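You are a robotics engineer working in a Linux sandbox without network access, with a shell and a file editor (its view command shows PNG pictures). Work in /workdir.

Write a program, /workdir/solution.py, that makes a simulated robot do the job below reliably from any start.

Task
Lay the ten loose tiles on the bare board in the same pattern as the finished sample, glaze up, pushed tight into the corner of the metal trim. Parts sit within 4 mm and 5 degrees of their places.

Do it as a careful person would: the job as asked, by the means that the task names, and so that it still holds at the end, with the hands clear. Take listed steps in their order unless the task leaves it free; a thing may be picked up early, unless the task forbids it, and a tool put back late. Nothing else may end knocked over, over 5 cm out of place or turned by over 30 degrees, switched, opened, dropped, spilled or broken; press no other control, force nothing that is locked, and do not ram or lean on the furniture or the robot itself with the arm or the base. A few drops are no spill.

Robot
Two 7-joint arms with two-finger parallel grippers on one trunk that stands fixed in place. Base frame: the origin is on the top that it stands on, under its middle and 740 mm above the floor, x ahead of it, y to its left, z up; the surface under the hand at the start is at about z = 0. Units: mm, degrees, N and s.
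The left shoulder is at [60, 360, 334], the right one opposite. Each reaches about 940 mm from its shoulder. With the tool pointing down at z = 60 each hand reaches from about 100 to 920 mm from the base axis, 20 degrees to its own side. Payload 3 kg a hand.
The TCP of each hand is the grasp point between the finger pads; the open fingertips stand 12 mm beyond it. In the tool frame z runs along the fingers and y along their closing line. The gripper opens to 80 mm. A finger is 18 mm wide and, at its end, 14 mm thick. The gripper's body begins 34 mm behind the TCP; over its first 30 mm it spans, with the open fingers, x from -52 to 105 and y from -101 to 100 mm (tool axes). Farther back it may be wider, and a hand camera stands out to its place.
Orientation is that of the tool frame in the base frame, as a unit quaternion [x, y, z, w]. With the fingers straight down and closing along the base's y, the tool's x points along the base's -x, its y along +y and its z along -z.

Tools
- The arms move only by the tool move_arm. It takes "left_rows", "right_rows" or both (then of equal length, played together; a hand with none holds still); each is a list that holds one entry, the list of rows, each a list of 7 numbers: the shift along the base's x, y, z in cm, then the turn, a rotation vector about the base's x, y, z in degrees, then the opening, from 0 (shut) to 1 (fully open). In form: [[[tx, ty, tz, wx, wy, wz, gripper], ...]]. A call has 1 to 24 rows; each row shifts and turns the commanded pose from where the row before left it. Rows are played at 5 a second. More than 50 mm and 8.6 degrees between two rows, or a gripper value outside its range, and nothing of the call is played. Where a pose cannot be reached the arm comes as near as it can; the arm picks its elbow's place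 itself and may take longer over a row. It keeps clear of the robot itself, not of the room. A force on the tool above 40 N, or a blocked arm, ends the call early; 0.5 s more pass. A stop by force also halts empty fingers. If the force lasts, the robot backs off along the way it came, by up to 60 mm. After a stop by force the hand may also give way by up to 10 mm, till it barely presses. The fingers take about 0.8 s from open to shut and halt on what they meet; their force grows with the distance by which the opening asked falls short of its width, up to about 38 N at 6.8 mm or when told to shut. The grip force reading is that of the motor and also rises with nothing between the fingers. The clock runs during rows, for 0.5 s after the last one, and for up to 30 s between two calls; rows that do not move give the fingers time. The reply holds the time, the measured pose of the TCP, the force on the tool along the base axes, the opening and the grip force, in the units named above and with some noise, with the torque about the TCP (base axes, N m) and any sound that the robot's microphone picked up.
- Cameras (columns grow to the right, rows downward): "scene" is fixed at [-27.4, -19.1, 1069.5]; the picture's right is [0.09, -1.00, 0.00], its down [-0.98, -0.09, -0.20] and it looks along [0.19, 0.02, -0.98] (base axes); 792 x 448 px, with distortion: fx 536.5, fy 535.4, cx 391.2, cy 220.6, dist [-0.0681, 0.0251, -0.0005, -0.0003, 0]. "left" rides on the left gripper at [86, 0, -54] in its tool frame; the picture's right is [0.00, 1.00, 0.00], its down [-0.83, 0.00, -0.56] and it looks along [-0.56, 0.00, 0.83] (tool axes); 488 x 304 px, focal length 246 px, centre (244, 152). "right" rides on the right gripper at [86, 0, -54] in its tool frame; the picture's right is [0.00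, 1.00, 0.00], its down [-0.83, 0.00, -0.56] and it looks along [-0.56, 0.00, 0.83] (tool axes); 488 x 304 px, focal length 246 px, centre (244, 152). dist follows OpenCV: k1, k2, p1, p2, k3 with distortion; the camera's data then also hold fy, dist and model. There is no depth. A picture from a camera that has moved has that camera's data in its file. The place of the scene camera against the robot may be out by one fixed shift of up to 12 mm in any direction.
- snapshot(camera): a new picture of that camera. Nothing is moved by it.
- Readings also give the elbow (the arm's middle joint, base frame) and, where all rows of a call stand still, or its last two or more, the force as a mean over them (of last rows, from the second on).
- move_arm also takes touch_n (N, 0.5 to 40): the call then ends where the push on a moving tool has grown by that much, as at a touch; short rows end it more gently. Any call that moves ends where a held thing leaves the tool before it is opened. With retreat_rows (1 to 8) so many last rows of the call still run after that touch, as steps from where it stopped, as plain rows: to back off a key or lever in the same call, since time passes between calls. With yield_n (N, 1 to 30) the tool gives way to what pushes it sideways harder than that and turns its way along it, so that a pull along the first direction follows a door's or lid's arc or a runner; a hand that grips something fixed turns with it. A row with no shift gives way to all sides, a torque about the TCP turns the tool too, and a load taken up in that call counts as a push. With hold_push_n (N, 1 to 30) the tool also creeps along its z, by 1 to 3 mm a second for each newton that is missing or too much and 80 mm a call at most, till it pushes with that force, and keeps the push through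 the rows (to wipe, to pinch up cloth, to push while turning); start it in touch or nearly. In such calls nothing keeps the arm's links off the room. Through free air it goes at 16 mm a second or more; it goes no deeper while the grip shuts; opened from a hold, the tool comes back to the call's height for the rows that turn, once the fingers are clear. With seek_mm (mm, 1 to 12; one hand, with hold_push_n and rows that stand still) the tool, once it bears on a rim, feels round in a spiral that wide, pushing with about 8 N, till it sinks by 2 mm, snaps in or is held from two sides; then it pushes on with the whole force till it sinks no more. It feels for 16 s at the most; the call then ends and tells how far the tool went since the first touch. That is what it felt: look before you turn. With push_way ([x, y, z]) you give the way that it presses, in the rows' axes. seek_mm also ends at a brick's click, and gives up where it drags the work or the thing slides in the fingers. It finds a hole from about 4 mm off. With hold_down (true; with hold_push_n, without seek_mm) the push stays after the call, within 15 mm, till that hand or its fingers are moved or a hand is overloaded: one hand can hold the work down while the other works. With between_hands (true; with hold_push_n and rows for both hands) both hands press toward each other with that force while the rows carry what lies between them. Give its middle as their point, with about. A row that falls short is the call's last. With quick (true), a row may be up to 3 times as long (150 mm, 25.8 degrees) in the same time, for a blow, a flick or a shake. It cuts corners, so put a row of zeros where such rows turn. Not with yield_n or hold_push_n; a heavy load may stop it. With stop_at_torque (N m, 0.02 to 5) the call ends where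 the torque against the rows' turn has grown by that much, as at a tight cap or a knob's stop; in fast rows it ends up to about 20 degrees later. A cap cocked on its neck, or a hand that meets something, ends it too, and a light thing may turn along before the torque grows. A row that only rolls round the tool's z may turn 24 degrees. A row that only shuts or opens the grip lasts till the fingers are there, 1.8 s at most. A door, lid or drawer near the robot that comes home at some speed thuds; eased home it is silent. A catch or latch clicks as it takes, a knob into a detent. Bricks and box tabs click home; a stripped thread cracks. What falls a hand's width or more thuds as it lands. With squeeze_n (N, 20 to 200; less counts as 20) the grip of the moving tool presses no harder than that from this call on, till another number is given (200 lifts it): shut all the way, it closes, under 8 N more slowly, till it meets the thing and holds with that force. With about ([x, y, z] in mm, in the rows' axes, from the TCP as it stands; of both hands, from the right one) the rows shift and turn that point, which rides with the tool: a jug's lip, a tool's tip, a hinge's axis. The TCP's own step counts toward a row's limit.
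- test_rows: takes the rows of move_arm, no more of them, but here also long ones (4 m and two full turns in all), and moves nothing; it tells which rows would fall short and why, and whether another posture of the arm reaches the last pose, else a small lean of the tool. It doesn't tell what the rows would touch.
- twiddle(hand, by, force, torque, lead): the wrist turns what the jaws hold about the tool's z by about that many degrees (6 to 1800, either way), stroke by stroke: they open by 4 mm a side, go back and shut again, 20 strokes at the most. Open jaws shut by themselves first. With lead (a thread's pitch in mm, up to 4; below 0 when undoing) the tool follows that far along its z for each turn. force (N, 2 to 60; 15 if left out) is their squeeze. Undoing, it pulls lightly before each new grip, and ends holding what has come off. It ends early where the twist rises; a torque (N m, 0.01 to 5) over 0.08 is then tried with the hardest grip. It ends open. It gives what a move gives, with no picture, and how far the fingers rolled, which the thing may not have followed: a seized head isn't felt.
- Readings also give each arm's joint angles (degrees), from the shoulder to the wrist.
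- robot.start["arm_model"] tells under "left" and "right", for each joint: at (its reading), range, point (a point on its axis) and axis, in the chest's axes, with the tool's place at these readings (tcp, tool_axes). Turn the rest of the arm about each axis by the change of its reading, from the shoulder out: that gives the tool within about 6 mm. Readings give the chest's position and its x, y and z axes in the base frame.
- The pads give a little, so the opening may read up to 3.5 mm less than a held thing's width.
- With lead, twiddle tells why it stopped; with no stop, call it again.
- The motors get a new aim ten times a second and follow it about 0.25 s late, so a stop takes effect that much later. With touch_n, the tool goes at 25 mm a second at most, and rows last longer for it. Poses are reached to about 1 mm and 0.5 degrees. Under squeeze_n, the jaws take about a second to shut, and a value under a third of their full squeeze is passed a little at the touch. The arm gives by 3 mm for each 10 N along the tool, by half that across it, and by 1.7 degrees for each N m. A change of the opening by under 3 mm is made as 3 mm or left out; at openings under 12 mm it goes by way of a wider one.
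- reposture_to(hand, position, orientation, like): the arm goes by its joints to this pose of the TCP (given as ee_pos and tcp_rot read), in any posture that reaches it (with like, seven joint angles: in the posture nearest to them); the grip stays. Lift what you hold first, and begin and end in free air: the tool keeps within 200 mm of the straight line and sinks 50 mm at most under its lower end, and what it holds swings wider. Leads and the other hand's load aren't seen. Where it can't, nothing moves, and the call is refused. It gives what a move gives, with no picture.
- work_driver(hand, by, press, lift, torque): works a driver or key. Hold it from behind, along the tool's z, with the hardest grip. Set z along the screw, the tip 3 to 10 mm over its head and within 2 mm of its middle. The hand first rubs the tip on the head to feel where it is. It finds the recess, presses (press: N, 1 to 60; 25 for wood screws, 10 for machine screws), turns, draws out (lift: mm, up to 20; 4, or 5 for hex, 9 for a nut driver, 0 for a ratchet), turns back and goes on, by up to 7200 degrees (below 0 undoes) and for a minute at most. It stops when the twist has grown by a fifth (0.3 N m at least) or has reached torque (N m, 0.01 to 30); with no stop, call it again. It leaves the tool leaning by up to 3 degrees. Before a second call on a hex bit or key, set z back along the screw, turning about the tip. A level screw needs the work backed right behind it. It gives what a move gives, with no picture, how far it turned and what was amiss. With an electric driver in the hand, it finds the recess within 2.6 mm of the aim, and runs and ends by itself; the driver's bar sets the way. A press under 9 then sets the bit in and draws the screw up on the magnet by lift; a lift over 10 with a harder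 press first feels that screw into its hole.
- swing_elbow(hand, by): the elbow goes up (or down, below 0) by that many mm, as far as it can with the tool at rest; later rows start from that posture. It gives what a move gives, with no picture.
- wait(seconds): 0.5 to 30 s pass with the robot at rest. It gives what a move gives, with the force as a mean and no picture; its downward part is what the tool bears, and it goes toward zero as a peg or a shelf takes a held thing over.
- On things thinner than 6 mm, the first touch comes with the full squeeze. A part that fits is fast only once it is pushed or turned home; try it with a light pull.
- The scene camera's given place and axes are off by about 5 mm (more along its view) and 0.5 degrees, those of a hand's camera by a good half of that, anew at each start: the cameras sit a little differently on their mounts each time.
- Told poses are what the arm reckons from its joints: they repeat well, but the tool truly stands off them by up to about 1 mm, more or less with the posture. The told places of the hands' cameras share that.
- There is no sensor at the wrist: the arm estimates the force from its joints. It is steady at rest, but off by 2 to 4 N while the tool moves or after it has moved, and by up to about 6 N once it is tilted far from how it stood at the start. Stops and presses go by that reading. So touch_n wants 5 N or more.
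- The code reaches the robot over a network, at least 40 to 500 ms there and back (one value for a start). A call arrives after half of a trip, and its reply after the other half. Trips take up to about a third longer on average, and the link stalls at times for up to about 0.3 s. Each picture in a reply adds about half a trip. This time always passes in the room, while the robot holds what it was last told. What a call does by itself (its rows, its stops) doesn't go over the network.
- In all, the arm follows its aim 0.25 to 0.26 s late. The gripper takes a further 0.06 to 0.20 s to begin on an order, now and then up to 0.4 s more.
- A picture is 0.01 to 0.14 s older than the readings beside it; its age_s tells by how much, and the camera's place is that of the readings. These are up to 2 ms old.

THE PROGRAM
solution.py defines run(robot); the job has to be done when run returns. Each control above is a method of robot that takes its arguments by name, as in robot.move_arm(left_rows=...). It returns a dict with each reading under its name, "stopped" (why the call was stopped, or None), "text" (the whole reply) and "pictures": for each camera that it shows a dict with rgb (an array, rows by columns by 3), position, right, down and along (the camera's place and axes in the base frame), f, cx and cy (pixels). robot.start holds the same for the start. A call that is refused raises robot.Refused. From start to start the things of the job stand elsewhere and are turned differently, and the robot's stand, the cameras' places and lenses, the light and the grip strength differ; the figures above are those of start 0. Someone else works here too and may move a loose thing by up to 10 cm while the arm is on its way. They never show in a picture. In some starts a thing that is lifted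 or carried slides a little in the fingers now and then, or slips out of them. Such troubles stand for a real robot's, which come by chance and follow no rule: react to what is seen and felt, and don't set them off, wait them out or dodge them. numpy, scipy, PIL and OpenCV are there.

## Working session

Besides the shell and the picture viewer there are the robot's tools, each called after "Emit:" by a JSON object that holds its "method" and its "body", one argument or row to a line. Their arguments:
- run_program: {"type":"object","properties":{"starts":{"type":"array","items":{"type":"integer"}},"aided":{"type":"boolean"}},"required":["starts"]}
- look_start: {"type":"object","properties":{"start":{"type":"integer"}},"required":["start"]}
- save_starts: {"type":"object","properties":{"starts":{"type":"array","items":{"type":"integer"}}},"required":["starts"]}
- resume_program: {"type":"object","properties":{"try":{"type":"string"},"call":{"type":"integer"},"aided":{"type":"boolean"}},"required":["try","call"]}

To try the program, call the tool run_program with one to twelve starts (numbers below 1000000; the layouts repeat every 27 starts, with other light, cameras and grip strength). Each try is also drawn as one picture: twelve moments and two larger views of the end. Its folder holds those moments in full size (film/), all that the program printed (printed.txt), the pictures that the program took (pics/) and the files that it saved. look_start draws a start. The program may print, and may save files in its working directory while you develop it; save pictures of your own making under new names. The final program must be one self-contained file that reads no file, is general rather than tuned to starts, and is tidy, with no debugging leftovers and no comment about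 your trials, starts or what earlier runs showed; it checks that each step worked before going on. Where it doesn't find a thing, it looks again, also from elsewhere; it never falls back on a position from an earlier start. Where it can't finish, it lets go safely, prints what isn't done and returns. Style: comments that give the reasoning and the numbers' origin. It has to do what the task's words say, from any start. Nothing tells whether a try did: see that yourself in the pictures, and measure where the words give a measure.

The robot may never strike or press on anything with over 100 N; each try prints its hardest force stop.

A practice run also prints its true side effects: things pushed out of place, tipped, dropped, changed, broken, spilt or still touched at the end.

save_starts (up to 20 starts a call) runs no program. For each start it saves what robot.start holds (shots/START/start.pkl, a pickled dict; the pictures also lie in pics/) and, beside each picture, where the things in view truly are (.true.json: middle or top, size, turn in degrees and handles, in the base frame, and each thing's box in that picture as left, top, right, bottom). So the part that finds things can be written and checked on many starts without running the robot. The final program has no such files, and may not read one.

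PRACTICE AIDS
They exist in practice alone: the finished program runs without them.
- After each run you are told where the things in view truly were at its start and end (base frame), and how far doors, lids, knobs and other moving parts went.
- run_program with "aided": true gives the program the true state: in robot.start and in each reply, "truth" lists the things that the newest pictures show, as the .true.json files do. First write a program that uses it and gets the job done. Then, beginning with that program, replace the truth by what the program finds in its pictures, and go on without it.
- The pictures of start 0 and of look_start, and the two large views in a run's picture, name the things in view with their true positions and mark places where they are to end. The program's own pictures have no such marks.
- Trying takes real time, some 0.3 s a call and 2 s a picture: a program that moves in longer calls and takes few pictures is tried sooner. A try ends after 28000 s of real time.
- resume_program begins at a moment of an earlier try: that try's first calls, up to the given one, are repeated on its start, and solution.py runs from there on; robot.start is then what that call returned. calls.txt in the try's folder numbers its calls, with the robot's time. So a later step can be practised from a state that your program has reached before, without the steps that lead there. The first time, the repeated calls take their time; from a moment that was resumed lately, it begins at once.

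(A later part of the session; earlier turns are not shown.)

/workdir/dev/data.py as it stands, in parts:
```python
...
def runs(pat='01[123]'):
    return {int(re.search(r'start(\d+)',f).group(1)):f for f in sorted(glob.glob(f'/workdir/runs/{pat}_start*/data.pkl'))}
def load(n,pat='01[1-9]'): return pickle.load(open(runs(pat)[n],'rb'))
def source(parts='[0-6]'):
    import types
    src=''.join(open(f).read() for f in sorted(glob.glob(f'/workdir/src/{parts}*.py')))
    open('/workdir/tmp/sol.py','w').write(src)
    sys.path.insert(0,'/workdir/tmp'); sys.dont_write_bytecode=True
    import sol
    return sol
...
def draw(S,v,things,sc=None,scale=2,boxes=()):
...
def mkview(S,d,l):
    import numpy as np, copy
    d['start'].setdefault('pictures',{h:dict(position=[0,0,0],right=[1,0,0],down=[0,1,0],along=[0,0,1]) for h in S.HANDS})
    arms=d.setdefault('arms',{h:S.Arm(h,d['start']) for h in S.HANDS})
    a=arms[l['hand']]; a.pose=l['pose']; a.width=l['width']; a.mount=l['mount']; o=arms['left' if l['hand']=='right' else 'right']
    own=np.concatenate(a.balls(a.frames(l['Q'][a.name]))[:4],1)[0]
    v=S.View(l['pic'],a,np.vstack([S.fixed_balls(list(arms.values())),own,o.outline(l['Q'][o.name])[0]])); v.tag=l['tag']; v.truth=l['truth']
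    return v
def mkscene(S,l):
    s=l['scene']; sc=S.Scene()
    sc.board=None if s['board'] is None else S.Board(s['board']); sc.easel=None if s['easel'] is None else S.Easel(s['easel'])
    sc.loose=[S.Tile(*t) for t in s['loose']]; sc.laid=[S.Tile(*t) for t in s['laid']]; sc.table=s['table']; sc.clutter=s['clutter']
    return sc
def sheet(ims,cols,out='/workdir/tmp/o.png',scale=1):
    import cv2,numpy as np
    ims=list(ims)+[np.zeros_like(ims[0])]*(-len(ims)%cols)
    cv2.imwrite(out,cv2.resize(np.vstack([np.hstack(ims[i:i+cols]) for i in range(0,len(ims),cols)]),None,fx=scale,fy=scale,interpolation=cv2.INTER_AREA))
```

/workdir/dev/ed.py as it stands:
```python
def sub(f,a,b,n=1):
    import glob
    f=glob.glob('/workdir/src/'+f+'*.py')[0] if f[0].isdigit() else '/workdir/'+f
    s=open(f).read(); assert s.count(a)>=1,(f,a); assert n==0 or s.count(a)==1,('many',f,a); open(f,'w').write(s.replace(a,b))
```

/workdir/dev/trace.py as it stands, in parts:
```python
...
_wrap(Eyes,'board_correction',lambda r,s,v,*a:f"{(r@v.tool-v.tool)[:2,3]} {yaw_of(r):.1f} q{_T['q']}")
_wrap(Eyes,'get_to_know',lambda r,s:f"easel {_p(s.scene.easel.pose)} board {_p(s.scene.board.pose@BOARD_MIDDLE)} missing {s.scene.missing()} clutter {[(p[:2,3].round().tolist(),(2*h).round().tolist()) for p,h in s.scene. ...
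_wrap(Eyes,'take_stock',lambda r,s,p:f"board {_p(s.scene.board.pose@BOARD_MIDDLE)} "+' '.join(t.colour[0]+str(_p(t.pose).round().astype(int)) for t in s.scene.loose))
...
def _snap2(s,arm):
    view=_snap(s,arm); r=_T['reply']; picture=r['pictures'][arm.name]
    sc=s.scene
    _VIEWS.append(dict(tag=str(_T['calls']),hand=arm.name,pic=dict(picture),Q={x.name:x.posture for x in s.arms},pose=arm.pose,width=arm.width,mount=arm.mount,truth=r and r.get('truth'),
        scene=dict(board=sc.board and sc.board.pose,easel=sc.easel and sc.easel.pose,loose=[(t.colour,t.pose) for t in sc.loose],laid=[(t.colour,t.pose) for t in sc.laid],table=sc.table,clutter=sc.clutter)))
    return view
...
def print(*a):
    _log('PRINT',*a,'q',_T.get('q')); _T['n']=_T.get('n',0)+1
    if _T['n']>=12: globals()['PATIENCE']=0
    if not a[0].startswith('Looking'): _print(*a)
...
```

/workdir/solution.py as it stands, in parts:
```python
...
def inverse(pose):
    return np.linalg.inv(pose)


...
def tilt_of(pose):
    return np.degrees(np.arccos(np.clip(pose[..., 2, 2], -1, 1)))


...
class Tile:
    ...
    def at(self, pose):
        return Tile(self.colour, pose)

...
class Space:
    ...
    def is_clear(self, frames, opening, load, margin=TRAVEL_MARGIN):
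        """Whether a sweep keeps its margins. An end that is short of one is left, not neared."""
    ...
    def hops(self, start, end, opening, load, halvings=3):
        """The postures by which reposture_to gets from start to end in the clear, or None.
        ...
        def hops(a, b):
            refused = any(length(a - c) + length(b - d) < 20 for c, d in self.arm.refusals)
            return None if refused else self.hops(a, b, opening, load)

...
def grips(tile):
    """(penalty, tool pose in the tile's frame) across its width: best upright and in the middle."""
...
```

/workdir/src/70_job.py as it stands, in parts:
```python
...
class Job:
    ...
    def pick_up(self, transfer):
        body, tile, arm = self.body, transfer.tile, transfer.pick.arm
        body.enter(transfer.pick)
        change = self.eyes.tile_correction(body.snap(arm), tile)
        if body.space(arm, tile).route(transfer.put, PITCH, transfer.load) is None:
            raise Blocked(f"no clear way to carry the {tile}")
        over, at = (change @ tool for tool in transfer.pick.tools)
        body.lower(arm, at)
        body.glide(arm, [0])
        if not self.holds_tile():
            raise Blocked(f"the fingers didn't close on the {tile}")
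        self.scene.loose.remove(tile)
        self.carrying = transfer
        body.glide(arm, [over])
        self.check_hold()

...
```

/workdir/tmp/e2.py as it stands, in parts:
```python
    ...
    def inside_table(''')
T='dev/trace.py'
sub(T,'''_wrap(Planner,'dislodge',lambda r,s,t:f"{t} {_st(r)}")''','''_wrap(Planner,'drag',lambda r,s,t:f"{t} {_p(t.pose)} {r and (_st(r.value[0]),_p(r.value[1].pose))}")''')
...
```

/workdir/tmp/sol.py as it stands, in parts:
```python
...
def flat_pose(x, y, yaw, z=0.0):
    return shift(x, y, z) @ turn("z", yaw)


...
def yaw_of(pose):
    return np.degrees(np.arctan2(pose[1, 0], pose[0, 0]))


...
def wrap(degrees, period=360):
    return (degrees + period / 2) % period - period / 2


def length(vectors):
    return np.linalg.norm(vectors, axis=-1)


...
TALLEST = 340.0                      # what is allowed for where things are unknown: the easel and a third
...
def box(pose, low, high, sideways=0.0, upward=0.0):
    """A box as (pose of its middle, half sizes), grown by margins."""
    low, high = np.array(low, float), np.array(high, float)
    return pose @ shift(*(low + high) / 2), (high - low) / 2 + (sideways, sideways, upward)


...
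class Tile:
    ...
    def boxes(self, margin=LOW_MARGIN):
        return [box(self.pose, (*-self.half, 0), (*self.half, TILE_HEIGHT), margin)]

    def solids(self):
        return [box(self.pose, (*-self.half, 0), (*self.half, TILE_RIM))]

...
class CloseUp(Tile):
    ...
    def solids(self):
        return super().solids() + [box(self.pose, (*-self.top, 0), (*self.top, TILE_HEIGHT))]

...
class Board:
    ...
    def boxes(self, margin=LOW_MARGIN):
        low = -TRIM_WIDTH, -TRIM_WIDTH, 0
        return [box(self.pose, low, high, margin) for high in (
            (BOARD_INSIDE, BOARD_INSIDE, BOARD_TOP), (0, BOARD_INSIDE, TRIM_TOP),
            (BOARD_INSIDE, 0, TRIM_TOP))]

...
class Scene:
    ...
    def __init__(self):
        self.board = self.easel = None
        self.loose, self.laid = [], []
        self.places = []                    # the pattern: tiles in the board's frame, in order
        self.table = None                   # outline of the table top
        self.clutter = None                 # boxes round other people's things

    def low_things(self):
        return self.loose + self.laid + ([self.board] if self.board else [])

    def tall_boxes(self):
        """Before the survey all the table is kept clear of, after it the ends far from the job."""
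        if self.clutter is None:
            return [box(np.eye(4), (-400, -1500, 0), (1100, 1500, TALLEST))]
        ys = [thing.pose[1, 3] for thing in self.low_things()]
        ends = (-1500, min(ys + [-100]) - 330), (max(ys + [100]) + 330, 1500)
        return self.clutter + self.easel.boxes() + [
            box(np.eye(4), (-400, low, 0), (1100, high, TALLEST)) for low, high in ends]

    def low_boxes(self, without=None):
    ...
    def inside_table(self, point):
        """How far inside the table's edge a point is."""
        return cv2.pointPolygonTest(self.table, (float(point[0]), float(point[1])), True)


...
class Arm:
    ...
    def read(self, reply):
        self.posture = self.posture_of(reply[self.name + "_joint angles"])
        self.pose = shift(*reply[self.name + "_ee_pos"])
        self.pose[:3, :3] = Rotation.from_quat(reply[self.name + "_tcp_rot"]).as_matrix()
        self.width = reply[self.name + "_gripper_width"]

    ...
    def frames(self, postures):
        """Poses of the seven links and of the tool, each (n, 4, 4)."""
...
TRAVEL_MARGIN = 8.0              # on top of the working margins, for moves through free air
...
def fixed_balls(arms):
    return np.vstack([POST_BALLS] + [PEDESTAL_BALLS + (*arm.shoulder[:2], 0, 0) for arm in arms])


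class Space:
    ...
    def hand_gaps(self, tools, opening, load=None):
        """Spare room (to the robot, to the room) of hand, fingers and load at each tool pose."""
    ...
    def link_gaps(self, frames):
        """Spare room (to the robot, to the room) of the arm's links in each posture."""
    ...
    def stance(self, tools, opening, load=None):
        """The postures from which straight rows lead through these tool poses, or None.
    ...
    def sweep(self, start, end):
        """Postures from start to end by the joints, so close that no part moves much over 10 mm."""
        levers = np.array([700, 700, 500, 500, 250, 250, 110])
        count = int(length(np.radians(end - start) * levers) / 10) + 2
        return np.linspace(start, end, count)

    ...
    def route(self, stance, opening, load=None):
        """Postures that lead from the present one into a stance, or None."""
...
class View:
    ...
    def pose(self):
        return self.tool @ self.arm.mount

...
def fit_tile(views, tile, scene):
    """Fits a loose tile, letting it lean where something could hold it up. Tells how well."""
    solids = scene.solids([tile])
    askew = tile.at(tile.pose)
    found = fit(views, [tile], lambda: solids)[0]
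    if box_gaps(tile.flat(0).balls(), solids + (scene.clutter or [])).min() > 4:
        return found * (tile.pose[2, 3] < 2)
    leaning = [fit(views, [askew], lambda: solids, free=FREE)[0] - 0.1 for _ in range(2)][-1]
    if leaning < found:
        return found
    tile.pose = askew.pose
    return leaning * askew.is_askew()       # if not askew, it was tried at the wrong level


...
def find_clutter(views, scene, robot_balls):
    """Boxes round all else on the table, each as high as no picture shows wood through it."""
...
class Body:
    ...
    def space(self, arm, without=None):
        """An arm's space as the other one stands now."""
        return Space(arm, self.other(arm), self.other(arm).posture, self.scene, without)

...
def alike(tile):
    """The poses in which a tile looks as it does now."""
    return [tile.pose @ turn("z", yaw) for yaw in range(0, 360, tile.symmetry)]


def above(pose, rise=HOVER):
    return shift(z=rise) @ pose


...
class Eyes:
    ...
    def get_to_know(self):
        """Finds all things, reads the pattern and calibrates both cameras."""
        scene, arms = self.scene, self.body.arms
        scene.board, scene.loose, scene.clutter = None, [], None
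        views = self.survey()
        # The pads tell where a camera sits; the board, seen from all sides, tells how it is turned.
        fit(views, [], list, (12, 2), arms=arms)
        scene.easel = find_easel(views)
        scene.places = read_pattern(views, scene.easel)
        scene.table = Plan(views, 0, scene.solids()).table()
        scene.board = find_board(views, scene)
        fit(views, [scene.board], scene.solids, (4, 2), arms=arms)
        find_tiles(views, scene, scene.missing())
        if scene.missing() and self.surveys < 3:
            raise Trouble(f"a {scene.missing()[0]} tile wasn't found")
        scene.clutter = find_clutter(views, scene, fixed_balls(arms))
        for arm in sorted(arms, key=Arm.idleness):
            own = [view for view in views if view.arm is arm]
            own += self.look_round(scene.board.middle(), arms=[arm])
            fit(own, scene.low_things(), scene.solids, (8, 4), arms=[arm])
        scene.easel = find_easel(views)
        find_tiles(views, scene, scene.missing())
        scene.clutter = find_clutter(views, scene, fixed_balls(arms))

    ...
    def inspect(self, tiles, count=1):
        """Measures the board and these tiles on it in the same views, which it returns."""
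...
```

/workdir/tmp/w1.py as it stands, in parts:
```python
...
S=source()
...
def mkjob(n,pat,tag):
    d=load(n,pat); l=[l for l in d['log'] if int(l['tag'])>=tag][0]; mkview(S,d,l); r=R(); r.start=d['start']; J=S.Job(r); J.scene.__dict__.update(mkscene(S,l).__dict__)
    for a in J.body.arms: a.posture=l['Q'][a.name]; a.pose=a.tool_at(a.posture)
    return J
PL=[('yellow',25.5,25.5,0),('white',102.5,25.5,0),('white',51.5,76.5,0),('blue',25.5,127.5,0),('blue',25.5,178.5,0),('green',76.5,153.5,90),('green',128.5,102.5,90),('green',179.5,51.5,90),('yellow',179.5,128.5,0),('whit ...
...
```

View /workdir/tmp/o.png

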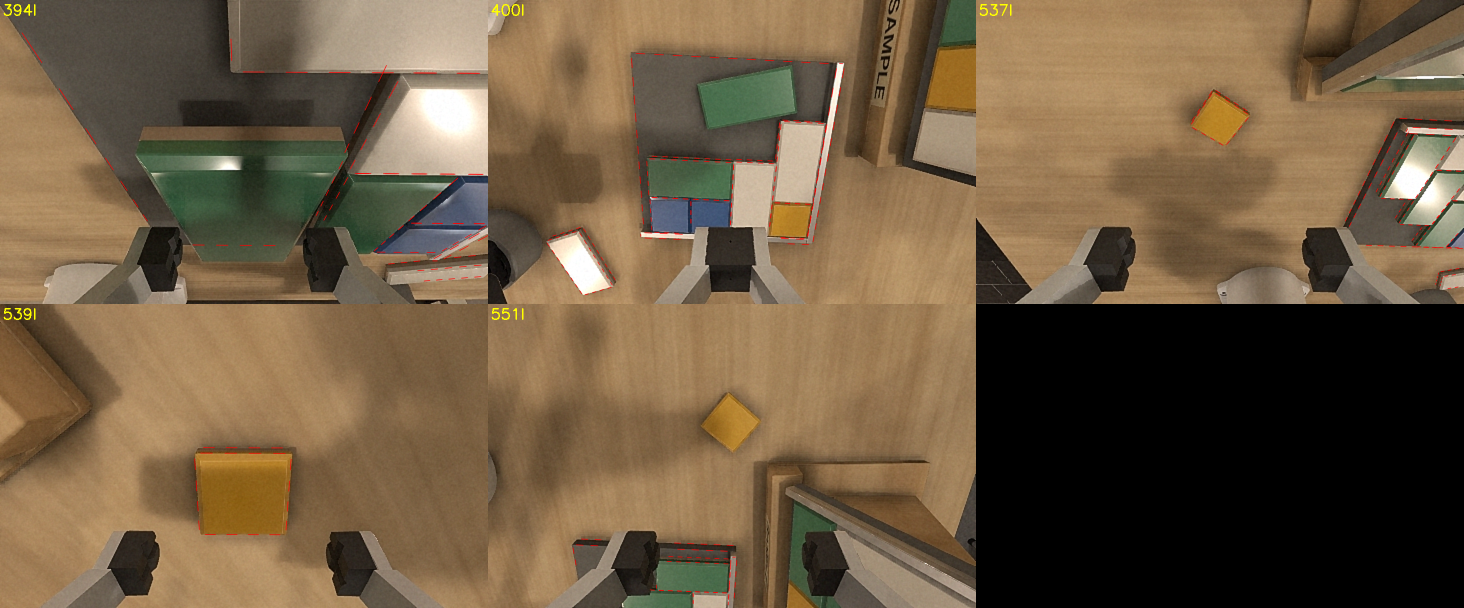

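```bash
cd /workdir && cat > tmp/g6.py <<'E'
import sys; sys.path.insert(0,'dev'); sys.path.insert(0,'tmp')
from w1 import *
np.set_printoptions(precision=1,suppress=True,linewidth=200)
J=mkjob(163,'019',539); d=load(163,'019')
h=[h for h in d['hops'] if h[0]==544][0]; print(h)
arm=J.body.arms[0]; sp=J.body.space(arm); print(J.scene.easel.pose[:2,3],S.yaw_of(J.scene.easel.pose))
Q=sp.sweep(h[2],h[3]); F=arm.frames(Q)
g=sp.hand_gaps(F[-1],50); l=sp.link_gaps(F)
for i in range(len(Q)): print(F[-1][i,:3,3],g[:,i],l[:,i])
for l in d['log']:
    for t in l['truth'] or []:
        if 'sample' in t['name'] and int(l['tag'])%7==0: print(l['tag'],t['centre'],t['yaw'])
ims=[]
for l in d['log']:
    if l['tag'] in('537','551','553','555'):
        v=mkview(S,d,l); ims.append(draw(S,v,[],None,2,J.scene.easel.solids()))
sheet(ims,2,scale=.75)
E
python3 tmp/g6.py; ls runs/019_start163/film | head -20
```

```text
00_0s.png
01_36s.png
02_77s.png
03_149s.png
04_210s.png
05_299s.png
06_412s.png
07_591s.png
08_810s.png
09_949s.png
10_1116s.png
11_1300s.pngTraceback (most recent call last):
  File "/workdir/tmp/g6.py", line 4, in <module>
    J=mkjob(163,'019',539); d=load(163,'019')
  File "/workdir/tmp/w1.py", line 7, in mkjob
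    d=load(n,pat); l=[l for l in d['log'] if int(l['tag'])>=tag][0]; mkview(S,d,l); r=R(); r.start=d['start']; J=S.Job(r); J.scene.__dict__.update(mkscene(S,l).__dict__)
                                                                                                                 ^^^^^
AttributeError: module 'sol' has no attribute 'Job'
```

View /workdir/tmp/o.png

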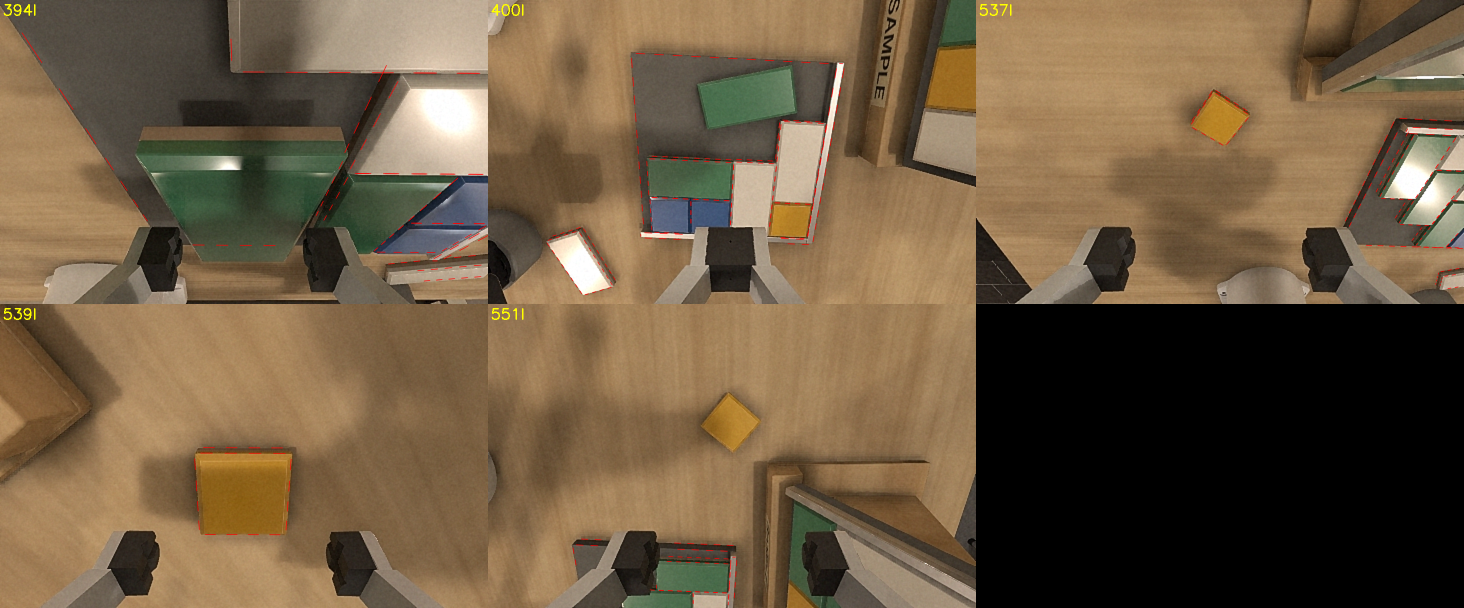

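```bash
cd /workdir && sed -i "s/def source(parts='\[0-6\]')/def source(parts='[0-9]')/" dev/data.py && sed -i "s/^    return J$/    J.scene.places=places\n    return J/" tmp/w1.py && python3 tmp/g6.py
```

```text
[544, 'left', array([  11.2,   13.5,    3.4, -148.8,  -20.8,  149.4,  -22.6]), array([ -22.5,    1.9,   -6.5, -168.5,  -15.7,  156.1,  -10.9]), array([-87.4,  11.9,  -2.9, -75.3,   0.7,  87.3,  -0.1]), 50.4, True, None]
[578. 248.] 1.2499999999999996
[440.1 451.4  60.4] [212.9  22.9] [102.3  85.5]
[439.1 444.8  60.4] [210.2  14.8] [101.4  80.2]
[438.1 438.3  60.4] [207.5   6.8] [100.5  75.2]
[436.9 431.8  60.4] [204.9  -0.8] [99.6 70.5]
[435.7 425.4  60.4] [202.2  -8.1] [98.7 66.1]
[434.3 419.   60.5] [199.5 -14.2] [97.8 62. ]
[432.8 412.7  60.5] [196.8 -17.5] [96.9 58.3]
[431.2 406.5  60.5] [194.2 -16.1] [96.  55.1]
[429.5 400.3  60.5] [191.5 -13.7] [95.1 52.2]
[427.6 394.2  60.5] [188.8 -11.1] [94.1 49.9]
[425.7 388.2  60.5] [186.1  -8.4] [93.2 48. ]
[423.7 382.3  60.6] [183.4  -5.6] [92.3 46.7]
[421.6 376.4  60.6] [180.7  -2.8] [91.4 45.8]
[419.4 370.6  60.6] [178.    0.2] [90.4 45.6]
[417.1 364.9  60.6] [175.3   3.3] [89.5 45.8]
[414.7 359.2  60.6] [172.6   6.5] [88.6 46.6]
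[412.2 353.7  60.6] [169.9   9.8] [87.6 47.8]
[409.6 348.2  60.6] [167.2  13.2] [86.7 49.5]
[406.9 342.8  60.6] [164.5  16.7] [85.8 51.6]
[404.2 337.5  60.6] [161.8  20.3] [84.8 53.8]
[401.3 332.3  60.6] [159.1  24. ] [83.9 56. ]
[398.4 327.2  60.6] [156.4  27.8] [82.9 58.3]
[395.4 322.1  60.6] [153.7  31.6] [82.  60.7]
[392.3 317.2  60.6] [150.9  35.5] [81.  63.1]
[389.2 312.3  60.6] [148.2  39.6] [80.1 65.7]
[386.  307.6  60.6] [145.5  43.7] [79.1 68.3]
[382.7 302.9  60.6] [142.8  47. ] [78.1 71. ]
[379.3 298.4  60.6] [140.1  47.2] [77.2 73.7]
[375.9 293.9  60.6] [137.3  47.2] [76.2 76.5]
[372.4 289.5  60.6] [134.6  47.2] [75.2 79.4]
[368.9 285.3  60.5] [131.9  47.2] [74.2 82.3]
[365.3 281.1  60.5] [129.1  47.2] [73.3 85.3]
[361.6 277.   60.5] [126.4  47.1] [72.3 88.4]
[357.9 273.1  60.5] [123.7  47.1] [71.3 91.5]
[354.2 269.2  60.5] [120.9  47.1] [70.3 94.6]
[350.4 265.4  60.4] [118.2  47.1] [69.3 97.8]
[346.5 261.8  60.4] [115.5  47. ] [ 68.3 101.1]
[342.6 258.2  60.4] [112.7  47. ] [ 67.3 104.4]
[338.7 254.8  60.3] [110.  47.] [ 66.3 107.8]
[334.7 251.4  60.3] [107.2  47. ] [ 65.3 111.2]
[330.7 248.2  60.2] [104.5  46.9] [ 64.3 114.6]
[326.6 245.1  60.2] [101.7  46.9] [ 63.3 118.1]
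[322.6 242.1  60.2] [99.  46.8] [ 62.3 121.6]
[318.5 239.2  60.1] [96.2 46.8] [ 61.3 125.2]
[314.3 236.4  60.1] [93.5 46.8] [ 60.3 128.7]
[310.2 233.7  60. ] [90.7 46.7] [ 59.3 130.7]
[306.  231.1  59.9] [88.  46.7] [ 58.3 130.6]
[301.8 228.6  59.9] [85.2 46.6] [ 57.3 130.6]
[297.6 226.2  59.8] [82.5 46.6] [ 56.2 130.5]
56 [578.0, 248.0, 127.0] -89.0
161 [578.0, 248.0, 127.0] -89.0
224 [578.0, 248.0, 127.0] -89.0
238 [578.0, 248.0, 127.0] -89.0
245 [578.0, 248.0, 127.0] -89.0
357 [578.0, 248.0, 127.0] -89.0
413 [578.0, 248.0, 127.0] -89.0
427 [578.0, 248.0, 127.0] -89.0
434 [578.0, 248.0, 127.0] -89.0
441 [578.0, 248.0, 127.0] -89.0
455 [578.0, 248.0, 127.0] -89.0
511 [578.0, 248.0, 127.0] -89.0
539 [578.0, 248.0, 127.0] -89.0
553 [579.0, 244.0, 127.0] -89.0
581 [579.0, 244.0, 127.0] -89.0
665 [579.0, 244.0, 127.0] -89.0
672 [579.0, 244.0, 127.0] -89.0
```

View /workdir/tmp/o.png

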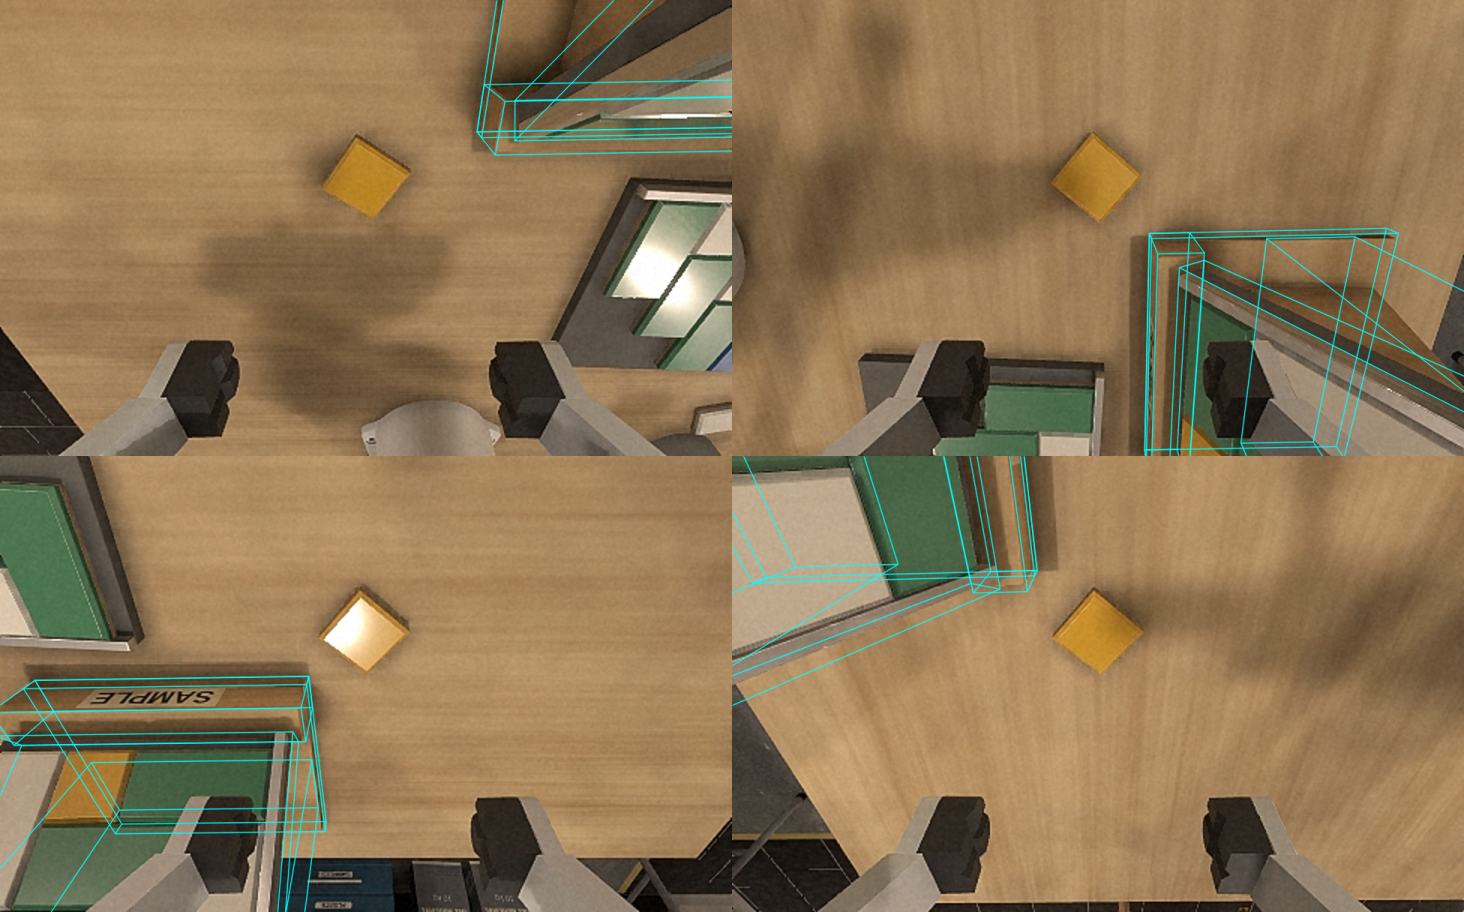

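```bash
cd /workdir && cat > tmp/g7.py <<'E'
import sys; sys.path.insert(0,'dev'); sys.path.insert(0,'tmp')
from w1 import *
np.set_printoptions(precision=1,suppress=True,linewidth=200)
J=mkjob(163,'019',539); d=load(163,'019')
h=[h for h in d['hops'] if h[0]==544][0]
arm=J.body.arms[0]; t=[t for t in J.scene.loose if t.colour=='yellow'][0]; J.scene.loose.remove(t); sp=J.body.space(arm)
F=arm.frames(sp.sweep(h[2],h[3])); load_=t.at(S.inverse(S.grips(t)[3][1]))
print(S.tilt_of(F[-1][0]@load_.pose))
print(sp.is_clear(F,50.4,None),sp.is_clear(F,50.4,load_),sp.is_clear(F,50.4,load_,4), sp.hand_gaps(F[-1],50.4,load_).min(1), sp.hops(h[2],h[3],50.4,load_))
print([x[:4] for x in d['hops'] if 536<x[0]<546])
E
python3 tmp/g7.py; grep -n "def travel" -A16 src/50_move.py; grep -n "def is_clear" -A10 solution.py
```

```text
0.3179477030303568
True True True [ 82.5 -18.1] [array([ -22.5,    1.9,   -6.5, -168.5,  -15.7,  156.1,  -10.9])]
[[538, 'left', array([  -9.4,  -10.8,   22.1, -148.9,    5.4,  139.7,  188.1]), array([  13.9,   13.5,    1. , -148.9,  -20.1,  149.5,  -22.8])], [544, 'left', array([  11.2,   13.5,    3.4, -148.8,  -20.8,  149.4,  -22.6]), array([ -22.5,    1.9,   -6.5, -168.5,  -15.7,  156.1,  -10.9])]]
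106:    def travel(self, stance, load=None):
107-        """Through free air into a stance, in postures chosen here rather than by the controller."""
108-        arm, space = stance.arm, self.space(stance.arm)
109-        self.stance = stance
110-        for _ in range(5):
111-            way = space.route(stance, arm.width, load)
112-            if way is None:
113-                break
114-            # The joints may share a turn a little otherwise than asked, so each hop is checked anew.
115-            if all(space.is_clear(arm.frames(space.sweep(arm.posture, posture)), arm.width, load,
116-                                  TRAVEL_MARGIN / 2) and self.hop(arm, posture) for posture in way):
117-                return
118-        raise Blocked(f"no clear way for the {arm.name} arm")
119-
120-    def park(self, arm):
121-        if not arm.is_parked():
122-            self.travel(Stance(arm, [arm.tool_at(arm.parked)], arm.opening,
651:    def is_clear(self, frames, opening, load, margin=TRAVEL_MARGIN):
652-        """Whether a sweep keeps its margins. An end that is short of one is left, not neared."""
653-        for measure in (lambda: self.hand_gaps(frames[-1], opening, load), lambda: self.link_gaps(frames)):
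654-            gaps = measure()
655-            if (gaps.min(1) < np.minimum((0, TRAVEL_MARGIN), gaps[:, [0, -1]].min(1) - 0.5)
656-                    + (margin - TRAVEL_MARGIN)).any():
657-                return False
658-        return True
659-
660-    def hops(self, start, end, opening, load, halvings=3):
661-        """The postures by which reposture_to gets from start to end in the clear, or None.
```

```bash
cd /workdir && cat >> tmp/g7.py <<'E'
import inspect
print(inspect.getsource(sp.is_clear))
g=sp.hand_gaps(F[-1],50.4,load_); print(g.shape,g.min(1),np.minimum((0,S.TRAVEL_MARGIN),g[:,[0,-1]].min(1)-.5), g.min(1)<np.minimum((0,S.TRAVEL_MARGIN),g[:,[0,-1]].min(1)-.5))
print([sp.is_clear(F,50.4,load_) for _ in range(3)])
E
python3 tmp/g7.py
```

```text
0.3179477030303568
True True True [ 82.5 -18.1] [array([ -22.5,    1.9,   -6.5, -168.5,  -15.7,  156.1,  -10.9])]
[[538, 'left', array([  -9.4,  -10.8,   22.1, -148.9,    5.4,  139.7,  188.1]), array([  13.9,   13.5,    1. , -148.9,  -20.1,  149.5,  -22.8])], [544, 'left', array([  11.2,   13.5,    3.4, -148.8,  -20.8,  149.4,  -22.6]), array([ -22.5,    1.9,   -6.5, -168.5,  -15.7,  156.1,  -10.9])]]
    def is_clear(self, frames, opening, load, margin=TRAVEL_MARGIN):
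        """Whether a sweep keeps its margins. An end that is short of one is left, not neared."""
        for measure in (lambda: self.hand_gaps(frames[-1], opening, load), lambda: self.link_gaps(frames)):
            gaps = measure()
            if (gaps.min(1) < np.minimum((0, TRAVEL_MARGIN), gaps[:, [0, -1]].min(1) - 0.5)
                    + (margin - TRAVEL_MARGIN)).any():
                return False
        return True

(2, 49) [ 82.5 -18.1] [  0.  -18.6] [False False]
[True, True, True]
```

```bash
cd /workdir && cat >> tmp/g7.py <<'E'
print('-----'); print(np.__version__); print(g[1]); print(g[:,[0,-1]]); print(g[:,[0,-1]].min(1), g[:,[0,-1]].flags['C_CONTIGUOUS'])
g0=sp.hand_gaps(F[-1],50.4); print(g0[1])
E
python3 tmp/g7.py | sed -n '/-----/,$p'
```

```text
-----
2.3.5
[-18.1 -12.2  -6.4  -0.8  -8.1 -14.2 -17.5 -16.1 -13.7 -11.1  -8.4  -5.6  -2.8   0.2   3.3   6.5   9.8  13.2  16.7  20.3  24.   27.8  31.6  35.5  39.6  43.7  46.2  46.2  46.2  46.2  46.2  46.1  46.1
  46.1  46.1  46.   46.   46.   45.9  45.9  45.9  45.8  45.8  45.8  45.7  45.7  45.6  45.6  45.5]
[[212.9  82.5]
 [-18.1  45.5]]
[ 82.5 -18.1] False
[-18.1 -12.2  -6.4  -0.8  -8.1 -14.2 -17.5 -16.1 -13.7 -11.1  -8.4  -5.6  -2.8   0.2   3.3   6.5   9.8  13.2  16.7  20.3  24.   27.8  31.6  35.5  39.6  43.7  47.   47.2  47.2  47.2  47.2  47.2  47.1
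  47.1  47.1  47.1  47.   47.   47.   47.   46.9  46.9  46.8  46.8  46.8  46.7  46.7  46.6  46.6]
```

```bash
cd /workdir && cat > tmp/e3.py <<'E'
import sys; sys.path.insert(0,'dev')
from ed import sub
sub('30','''        """Whether a sweep keeps its margins. An end that is short of one is left, not neared."""
        for measure in (lambda: self.hand_gaps(frames[-1], opening, load), lambda: self.link_gaps(frames)):
            gaps = measure()
            if (gaps.min(1) < np.minimum((0, TRAVEL_MARGIN), gaps[:, [0, -1]].min(1) - 0.5)
                    + (margin - TRAVEL_MARGIN)).any():
                return False
        return True
''','''        """Whether a sweep keeps its margins. From an end that is short of one, the gap must grow."""
        def keeps(gaps):
            so_far = np.maximum.accumulate(gaps, 1)
            to_come = np.maximum.accumulate(gaps[:, ::-1], 1)[:, ::-1]
            needed = np.minimum(np.minimum(so_far, to_come), [[0], [TRAVEL_MARGIN]])
            return (gaps > needed - slack).all()

        return keeps(self.hand_gaps(frames[-1], opening, load)) and keeps(self.link_gaps(frames))
''')
sub('30','load, margin=TRAVEL_MARGIN):','load, slack=1.0):')
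sub('50','''load,
                                  TRAVEL_MARGIN / 2) and self.hop''','''load, 4)
                   and self.hop''')
sub('10','''        """Before the survey all the table is kept clear of, after it the ends far from the job."""
        if self.clutter is None:
            return [box(np.eye(4), (-400, -1500, 0), (1100, 1500, TALLEST))]
        ys = [thing.pose[1, 3] for thing in self.low_things()]
        ends = (-1500, min(ys + [-100]) - 330), (max(ys + [100]) + 330, 1500)
        return self.clutter + self.easel.boxes() + [
            box(np.eye(4), (-400, low, 0), (1100, high, TALLEST)) for low, high in ends]
''','''        fences = [box(np.eye(4), (-400, low, 0), (1100, high, TALLEST)) for low, high in self.fenced]
        return fences + self.clutter + (self.easel.boxes() if self.easel else [])
''')
sub('10','''        self.clutter = None                 # boxes round other people's things
''','''        self.clutter = []                   # boxes round other people's things
        self.fenced = [(-1500, 1500)]       # stretches of y that are only passed high up
''')
sub('45','(scene.clutter or [])','scene.clutter')
sub('58','''        scene.board, scene.loose, scene.clutter = None, [], None
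''','''        scene.board, scene.loose, scene.clutter = None, [], []
''')
sub('58','''        scene.clutter = find_clutter(views, scene, fixed_balls(arms))
        for arm in''','''        scene.clutter = find_clutter(views, scene, fixed_balls(arms))
        # The table's ends are seen poorly, and the hands have no business there.
        ys = [thing.pose[1, 3] for thing in scene.low_things()] + [-300, 300]
        scene.fenced = [(-1500, min(ys) - 330), (max(ys) + 330, 1500)]
        for arm in''')
sub('dev/trace.py','clutter=sc.clutter)','clutter=sc.clutter,fenced=sc.fenced)')
sub('dev/data.py',"sc.clutter=s['clutter']","sc.clutter=s['clutter'] or []; sc.fenced=s.get('fenced',[(-1500,-900),(950,1500)])")
E
python3 tmp/e3.py; grep -B2 "no clear way to carry" runs/019_start1{47,63}/log.txt | grep fetch | cut -c1-200
cat > tmp/g8.py <<'E'
import sys; sys.path.insert(0,'dev'); sys.path.insert(0,'tmp')
from w1 import *
import re
np.set_printoptions(precision=0,suppress=True,linewidth=200)
pat=sys.argv[1]
for n in runs(pat):
    L=open(runs(pat)[n].replace('data.pkl','log.txt')).read().split('\n')
    for i,l in enumerate(L):
        if 'no clear way to carry' not in l: continue
        tag=int(l[1:].split()[0]); f=L[i-2]; J=mkjob(n,pat,tag)
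        (a,p),(_,q)=[(a,np.array(x.split(),float)) for a,x in re.findall(r'([lr])\[([^\]]*)\]c',f)]
        arm=J.body.arms[a=='r']; tile=min(J.scene.loose,key=lambda t:S.length(t.pose[:2,3]-p[:2]))
        at=S.above(arm.pose,-45); tp=min(S.alike(tile),key=lambda P:abs(S.wrap(S.yaw_of(P)-p[3]))); grip=S.inverse(tp)@at
        put=S.flat_pose(0,0,q[3])@grip; put[:3,3]=q[:3]; ld=tile.at(S.inverse(grip)); sp=J.body.space(arm,tile)
        st=sp.stance([S.above(put,45-12.7),put],59,ld)
        if st is None: print(n,tag,'no stance'); continue
        t=time.time(); w=sp.route(st,52,ld)
        print(n,tag,a,arm.posture,st.postures[st.costs.argmin()],len(st.postures),w and len(w),round(time.time()-t,1),sp.hand_gaps(arm.pose[None],52,ld).ravel(), round(J.scene.inside_table(tile.pose[:3,3])))
E
python3 tmp/g8.py 019
```

```text
runs/019_start147/log.txt-[283 499s] fetch green oblong tile l[181.5 101.9  12.9 166.6   0. ]c1.5 -> l[ 245.8 -105.7   25.6  -93.6    0. ]c0.0 grip -0 cost 1.5 
runs/019_start147/log.txt-[295 526s] fetch green oblong tile l[182.  101.8  12.9 -13.2   0. ]c1.5 -> l[ 245.8 -105.7   25.6  -93.6    0. ]c0.0 grip -0 cost 1.5 
runs/019_start147/log.txt-[407 720s] fetch yellow square tile r[ 486.7 -372.8   12.9   50.6    0. ]c0.0 -> r[ 193.  -128.5   25.6   86.3    0. ]c1.8 grip -0 cost 2.6 (3s)
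runs/019_start147/log.txt-[423 759s] fetch yellow square tile r[ 487.2 -373.6   12.9  140.3    0. ]c0.0 -> r[ 193.  -128.5   25.6   86.3    0. ]c1.8 grip -0 cost 2.6 (3s)
runs/019_start147/log.txt-[434 787s] fetch yellow square tile r[ 487.2 -373.5   12.9  -39.5    0. ]c0.0 -> r[ 193.  -128.5   25.6   86.3    0. ]c1.8 grip -0 cost 2.6 (3s)
runs/019_start147/log.txt-[445 816s] fetch yellow square tile r[ 479.4 -383.    12.9   50.5    0. ]c0.0 -> r[ 193.8 -116.5   25.6  -93.7    0. ]c1.7 grip -12 cost 3.1 (4s)
runs/019_start147/log.txt-[456 843s] fetch yellow square tile r[ 477.8 -366.    12.9  -39.5    0. ]c0.0 -> r[ 193.8 -116.5   25.6  -93.7    0. ]c1.7 grip -12 cost 3.1 (4s)
runs/019_start147/log.txt-[467 871s] fetch yellow square tile r[ 477.8 -365.7   12.9  140.5    0. ]c0.0 -> r[ 193.8 -116.5   25.6   86.3    0. ]c1.7 grip 12 cost 3.1 (4s)
runs/019_start163/log.txt-[209 376s] fetch white oblong tile l[292.9 490.9  12.9 -18.3   0. ]c1.8 -> l[324.6  80.7  25.6 -92.9   0. ]c0.1 grip -0 cost 2.8 (3s)
runs/019_start163/log.txt-[226 422s] fetch white oblong tile l[293.6 490.8  12.9 161.7   0. ]c1.8 -> l[324.6  80.7  25.6 -92.9   0. ]c0.1 grip -0 cost 2.5 (5s)
runs/019_start163/log.txt-[238 455s] fetch white oblong tile l[312.7 484.5  12.9 -18.2   0. ]c1.5 -> l[323.5  60.7  25.6 -92.9   0. ]c0.0 grip 20 cost 3.2 (7s)
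runs/019_start163/log.txt-[499 941s] fetch yellow square tile l[438.7 449.7  12.9  56.5   0. ]c0.1 -> l[296.3 226.3  25.6 177.    0. ]c1.8 grip -0 cost 2.7 (2s)
runs/019_start163/log.txt-[515 985s] fetch yellow square tile l[ 438.6  450.1   12.9 -124.1    0. ]c0.1 -> l[296.3 226.3  25.6 177.    0. ]c1.8 grip -0 cost 2.7 (3s)
runs/019_start163/log.txt-[526 1012s] fetch yellow square tile l[438.6 449.9  12.9 -33.7   0. ]c0.1 -> l[296.3 226.3  25.6 177.    0. ]c1.8 grip -0 cost 2.7 (3s)
runs/019_start163/log.txt-[557 1083s] fetch yellow square tile l[431.1 413.4  12.9 -40.6   0. ]c0.3 -> l[296.3 226.3  25.6 177.    0. ]c1.8 grip -0 cost 2.9 (3s)
147 286 l [ -90.   20.   34. -147.  143.  199.   -9.] [ -68.   23.   -0. -136.    0.  159.   25.] 17 None 1.2 [47. 46.] 169
147 297 l [ -40.   20.  -35. -148. -142.  199.   84.] [ -68.   23.   -0. -136.    0.  159.   25.] 17 None 1.0 [48. 46.] 170
147 414 r [  -2.   16.    1. -150.   -1.  166.  -51.] [  39.   18.   31. -150.  147.  197. -166.] 6 None 4.7 [234.  46.] 266
147 425 r [  -3.   16.    1. -150.   -1.  166. -141.] [  38.   18.   31. -150.  147.  197. -166.] 6 None 4.5 [249.  45.] 266
147 436 r [  -1.   16.   -1. -150.    1.  166.   37.] [  37.   18.   32. -150.  147.  197. -167.] 6 None 5.1 [229.  45.] 266
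147 447 r [  -2.   15.   -1. -152.    1.  167.  -54.] [  83.   19.  -31. -148. -146.  198.  -65.] 13 None 4.1 [225.  45.] 266
147 458 r [   2.   15.   -2. -152.    2.  167.   37.] [  39.   20.   32. -148.  146.  198.   15.] 13 None 3.7 [221.  45.] 266
147 469 r [  -1.   15.    0. -152.   -0.  166. -141.] [  38.   19.   32. -148.  146.  198. -165.] 8 None 4.2 [239.  45.] 266
163 216 l [   5.   18.   34. -151.  142.  197.  -87.] [ -47.   12.   -0. -158.    0.  170.   47.] 23 None 1.5 [80. 45.] 283
163 228 l [   7.   18.   31. -150.  146.  197.   88.] [ -47.   12.    0. -158.   -0.  169.   46.] 23 None 1.5 [81. 46.] 283
163 240 l [  52.   20.  -36. -148. -141.  199.  179.] [ -49.   13.    1. -155.   -0.  168.   44.] 21 None 1.6 [96. 45.] 284
163 506 l [  12.   12.    1. -157.   -0.  169.  -43.] [ -51.   19.   31. -149.  146.  197.   14.] 10 None 4.1 [198.  11.] 311
163 517 l [  20.   12.   -5. -157.    6.  169.  133.] [  -7.   19.  -31. -149. -146.  197.  -67.] 10 None 4.4 [206.  11.] 311
163 528 l [  13.   12.    0. -157.    1.  169.   47.] [ -51.   18.   31. -149.  146.  197.   14.] 10 None 3.7 [201.  46.] 311
163 561 l [   7.   11.    1. -159.   -2.  170.   50.] [ -51.   19.   31. -149.  146.  197.   14.] 10 None 3.6 [186.  30.] 319
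```

```bash
cd /workdir && cat > tmp/h3.py <<'E'
import sys; sys.path.insert(0,'dev'); sys.path.insert(0,'tmp')
from w1 import *
np.set_printoptions(precision=0,suppress=True,linewidth=200)
out=[]
for pat in sys.argv[1:]:
  for n in runs(pat):
    d=load(n,pat); J=mkjob(n,pat,70)
    for c,name,a,b,o,w,carry,ref in d['hops']:
        if not (carry or ref): continue
        arm=J.body.arms[name=='right']; sp=J.body.space(arm); Q=sp.sweep(a,b); T=arm.frames(Q)[-1]
        up=T[0,2,:3]; tilt=np.degrees(np.arccos(np.clip(T[:,2,:3]@up,-1,1))).max()
        zz=np.degrees(np.arccos(-T[:,2,2])); dz=T[:,2,3]-min(T[0,2,3],T[-1,2,3])
        out.append((tilt,n,c,name[0],a,b,round(np.ptp(zz),1),round(dz.min()),round(dz.max()),carry,ref and ref[:60]))
out.sort(key=lambda x:-x[0])
for o in out[:12]+[o for o in out[12:] if o[-1]]: print(round(o[0],1),*o[1:])
print(J.body.arms[0].limits)
E
python3 tmp/h3.py 019
```

```text
5.9 163 392 l [  65.   18.   -5. -154. -146.  202.   11.] [ -38.    8.   36. -163. -110.  169.  132.] 5.9 -4 0 True None
5.7 147 351 l [ -58.   23.   36. -152.   92.  206.  -34.] [ -54.   18.   -5. -156.    0.  189.    6.] 4.7 0 3 True it found no way there; nothing moved
5.3 147 380 r [  54.   44.   24. -102.   -3.  138. -107.] [  51.    9.   15. -157.  -16.  150. -186.] 5.0 -1 0 True None
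5.2 147 225 r [  14.    7.  -34. -164.  148.  175.   36.] [  24.    8.    2. -157.   15.  152.   15.] 2.5 0 2 True None
4.9 147 350 l [ -58.   23.   36. -152.   92.  206.  -34.] [ -29.   19.   -1. -152.   15.  186.   -7.] 3.7 -1 1 True it found no way there; nothing moved
4.6 147 347 l [ -58.   23.   36. -152.   92.  206.  -34.] [ -81.   21.   34. -152.    8.  178.  -61.] 3.0 -1 2 True it found no way there; nothing moved
4.4 147 313 l [ -51.    3.  -13. -167.  -30.  158.  -22.] [ -68.   26.   -2. -126.   10.  138.   16.] 1.6 0 3 True None
3.9 147 349 l [ -58.   23.   36. -152.   92.  206.  -34.] [ -52.   15.    7. -163.   15.  193.   -9.] 3.7 0 4 True it found no way there; nothing moved
3.6 169 503 r [  18.   26.   38. -149.   99.  210.  -30.] [   1.   19.   36. -153.   28.  177.  -84.] 2.2 -2 1 True None
3.6 147 348 l [ -58.   23.   36. -152.   92.  206.  -34.] [-100.   19.   35. -158.    8.  185.  -50.] 2.6 0 3 True it found no way there; nothing moved
3.4 169 343 r [ 68.  58.   1. -73.  -6. 146.  16.] [  50.   35.    8. -115.   21.  155.  -84.] 3.1 -1 1 True None
3.4 169 344 r [  52.   35.    7. -115.   22.  154.  -84.] [  54.   14.   -5. -149.   25.  150. -155.] 3.6 -1 1 True None
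[[-164.  -99. -164. -174. -164.    1. -119.]
 [ 164.   99.  164.   -6.  164.  213.  209.]]/workdir/tmp/h3.py:12: RuntimeWarning: invalid value encountered in arccos
  zz=np.degrees(np.arccos(-T[:,2,2])); dz=T[:,2,3]-min(T[0,2,3],T[-1,2,3])
```

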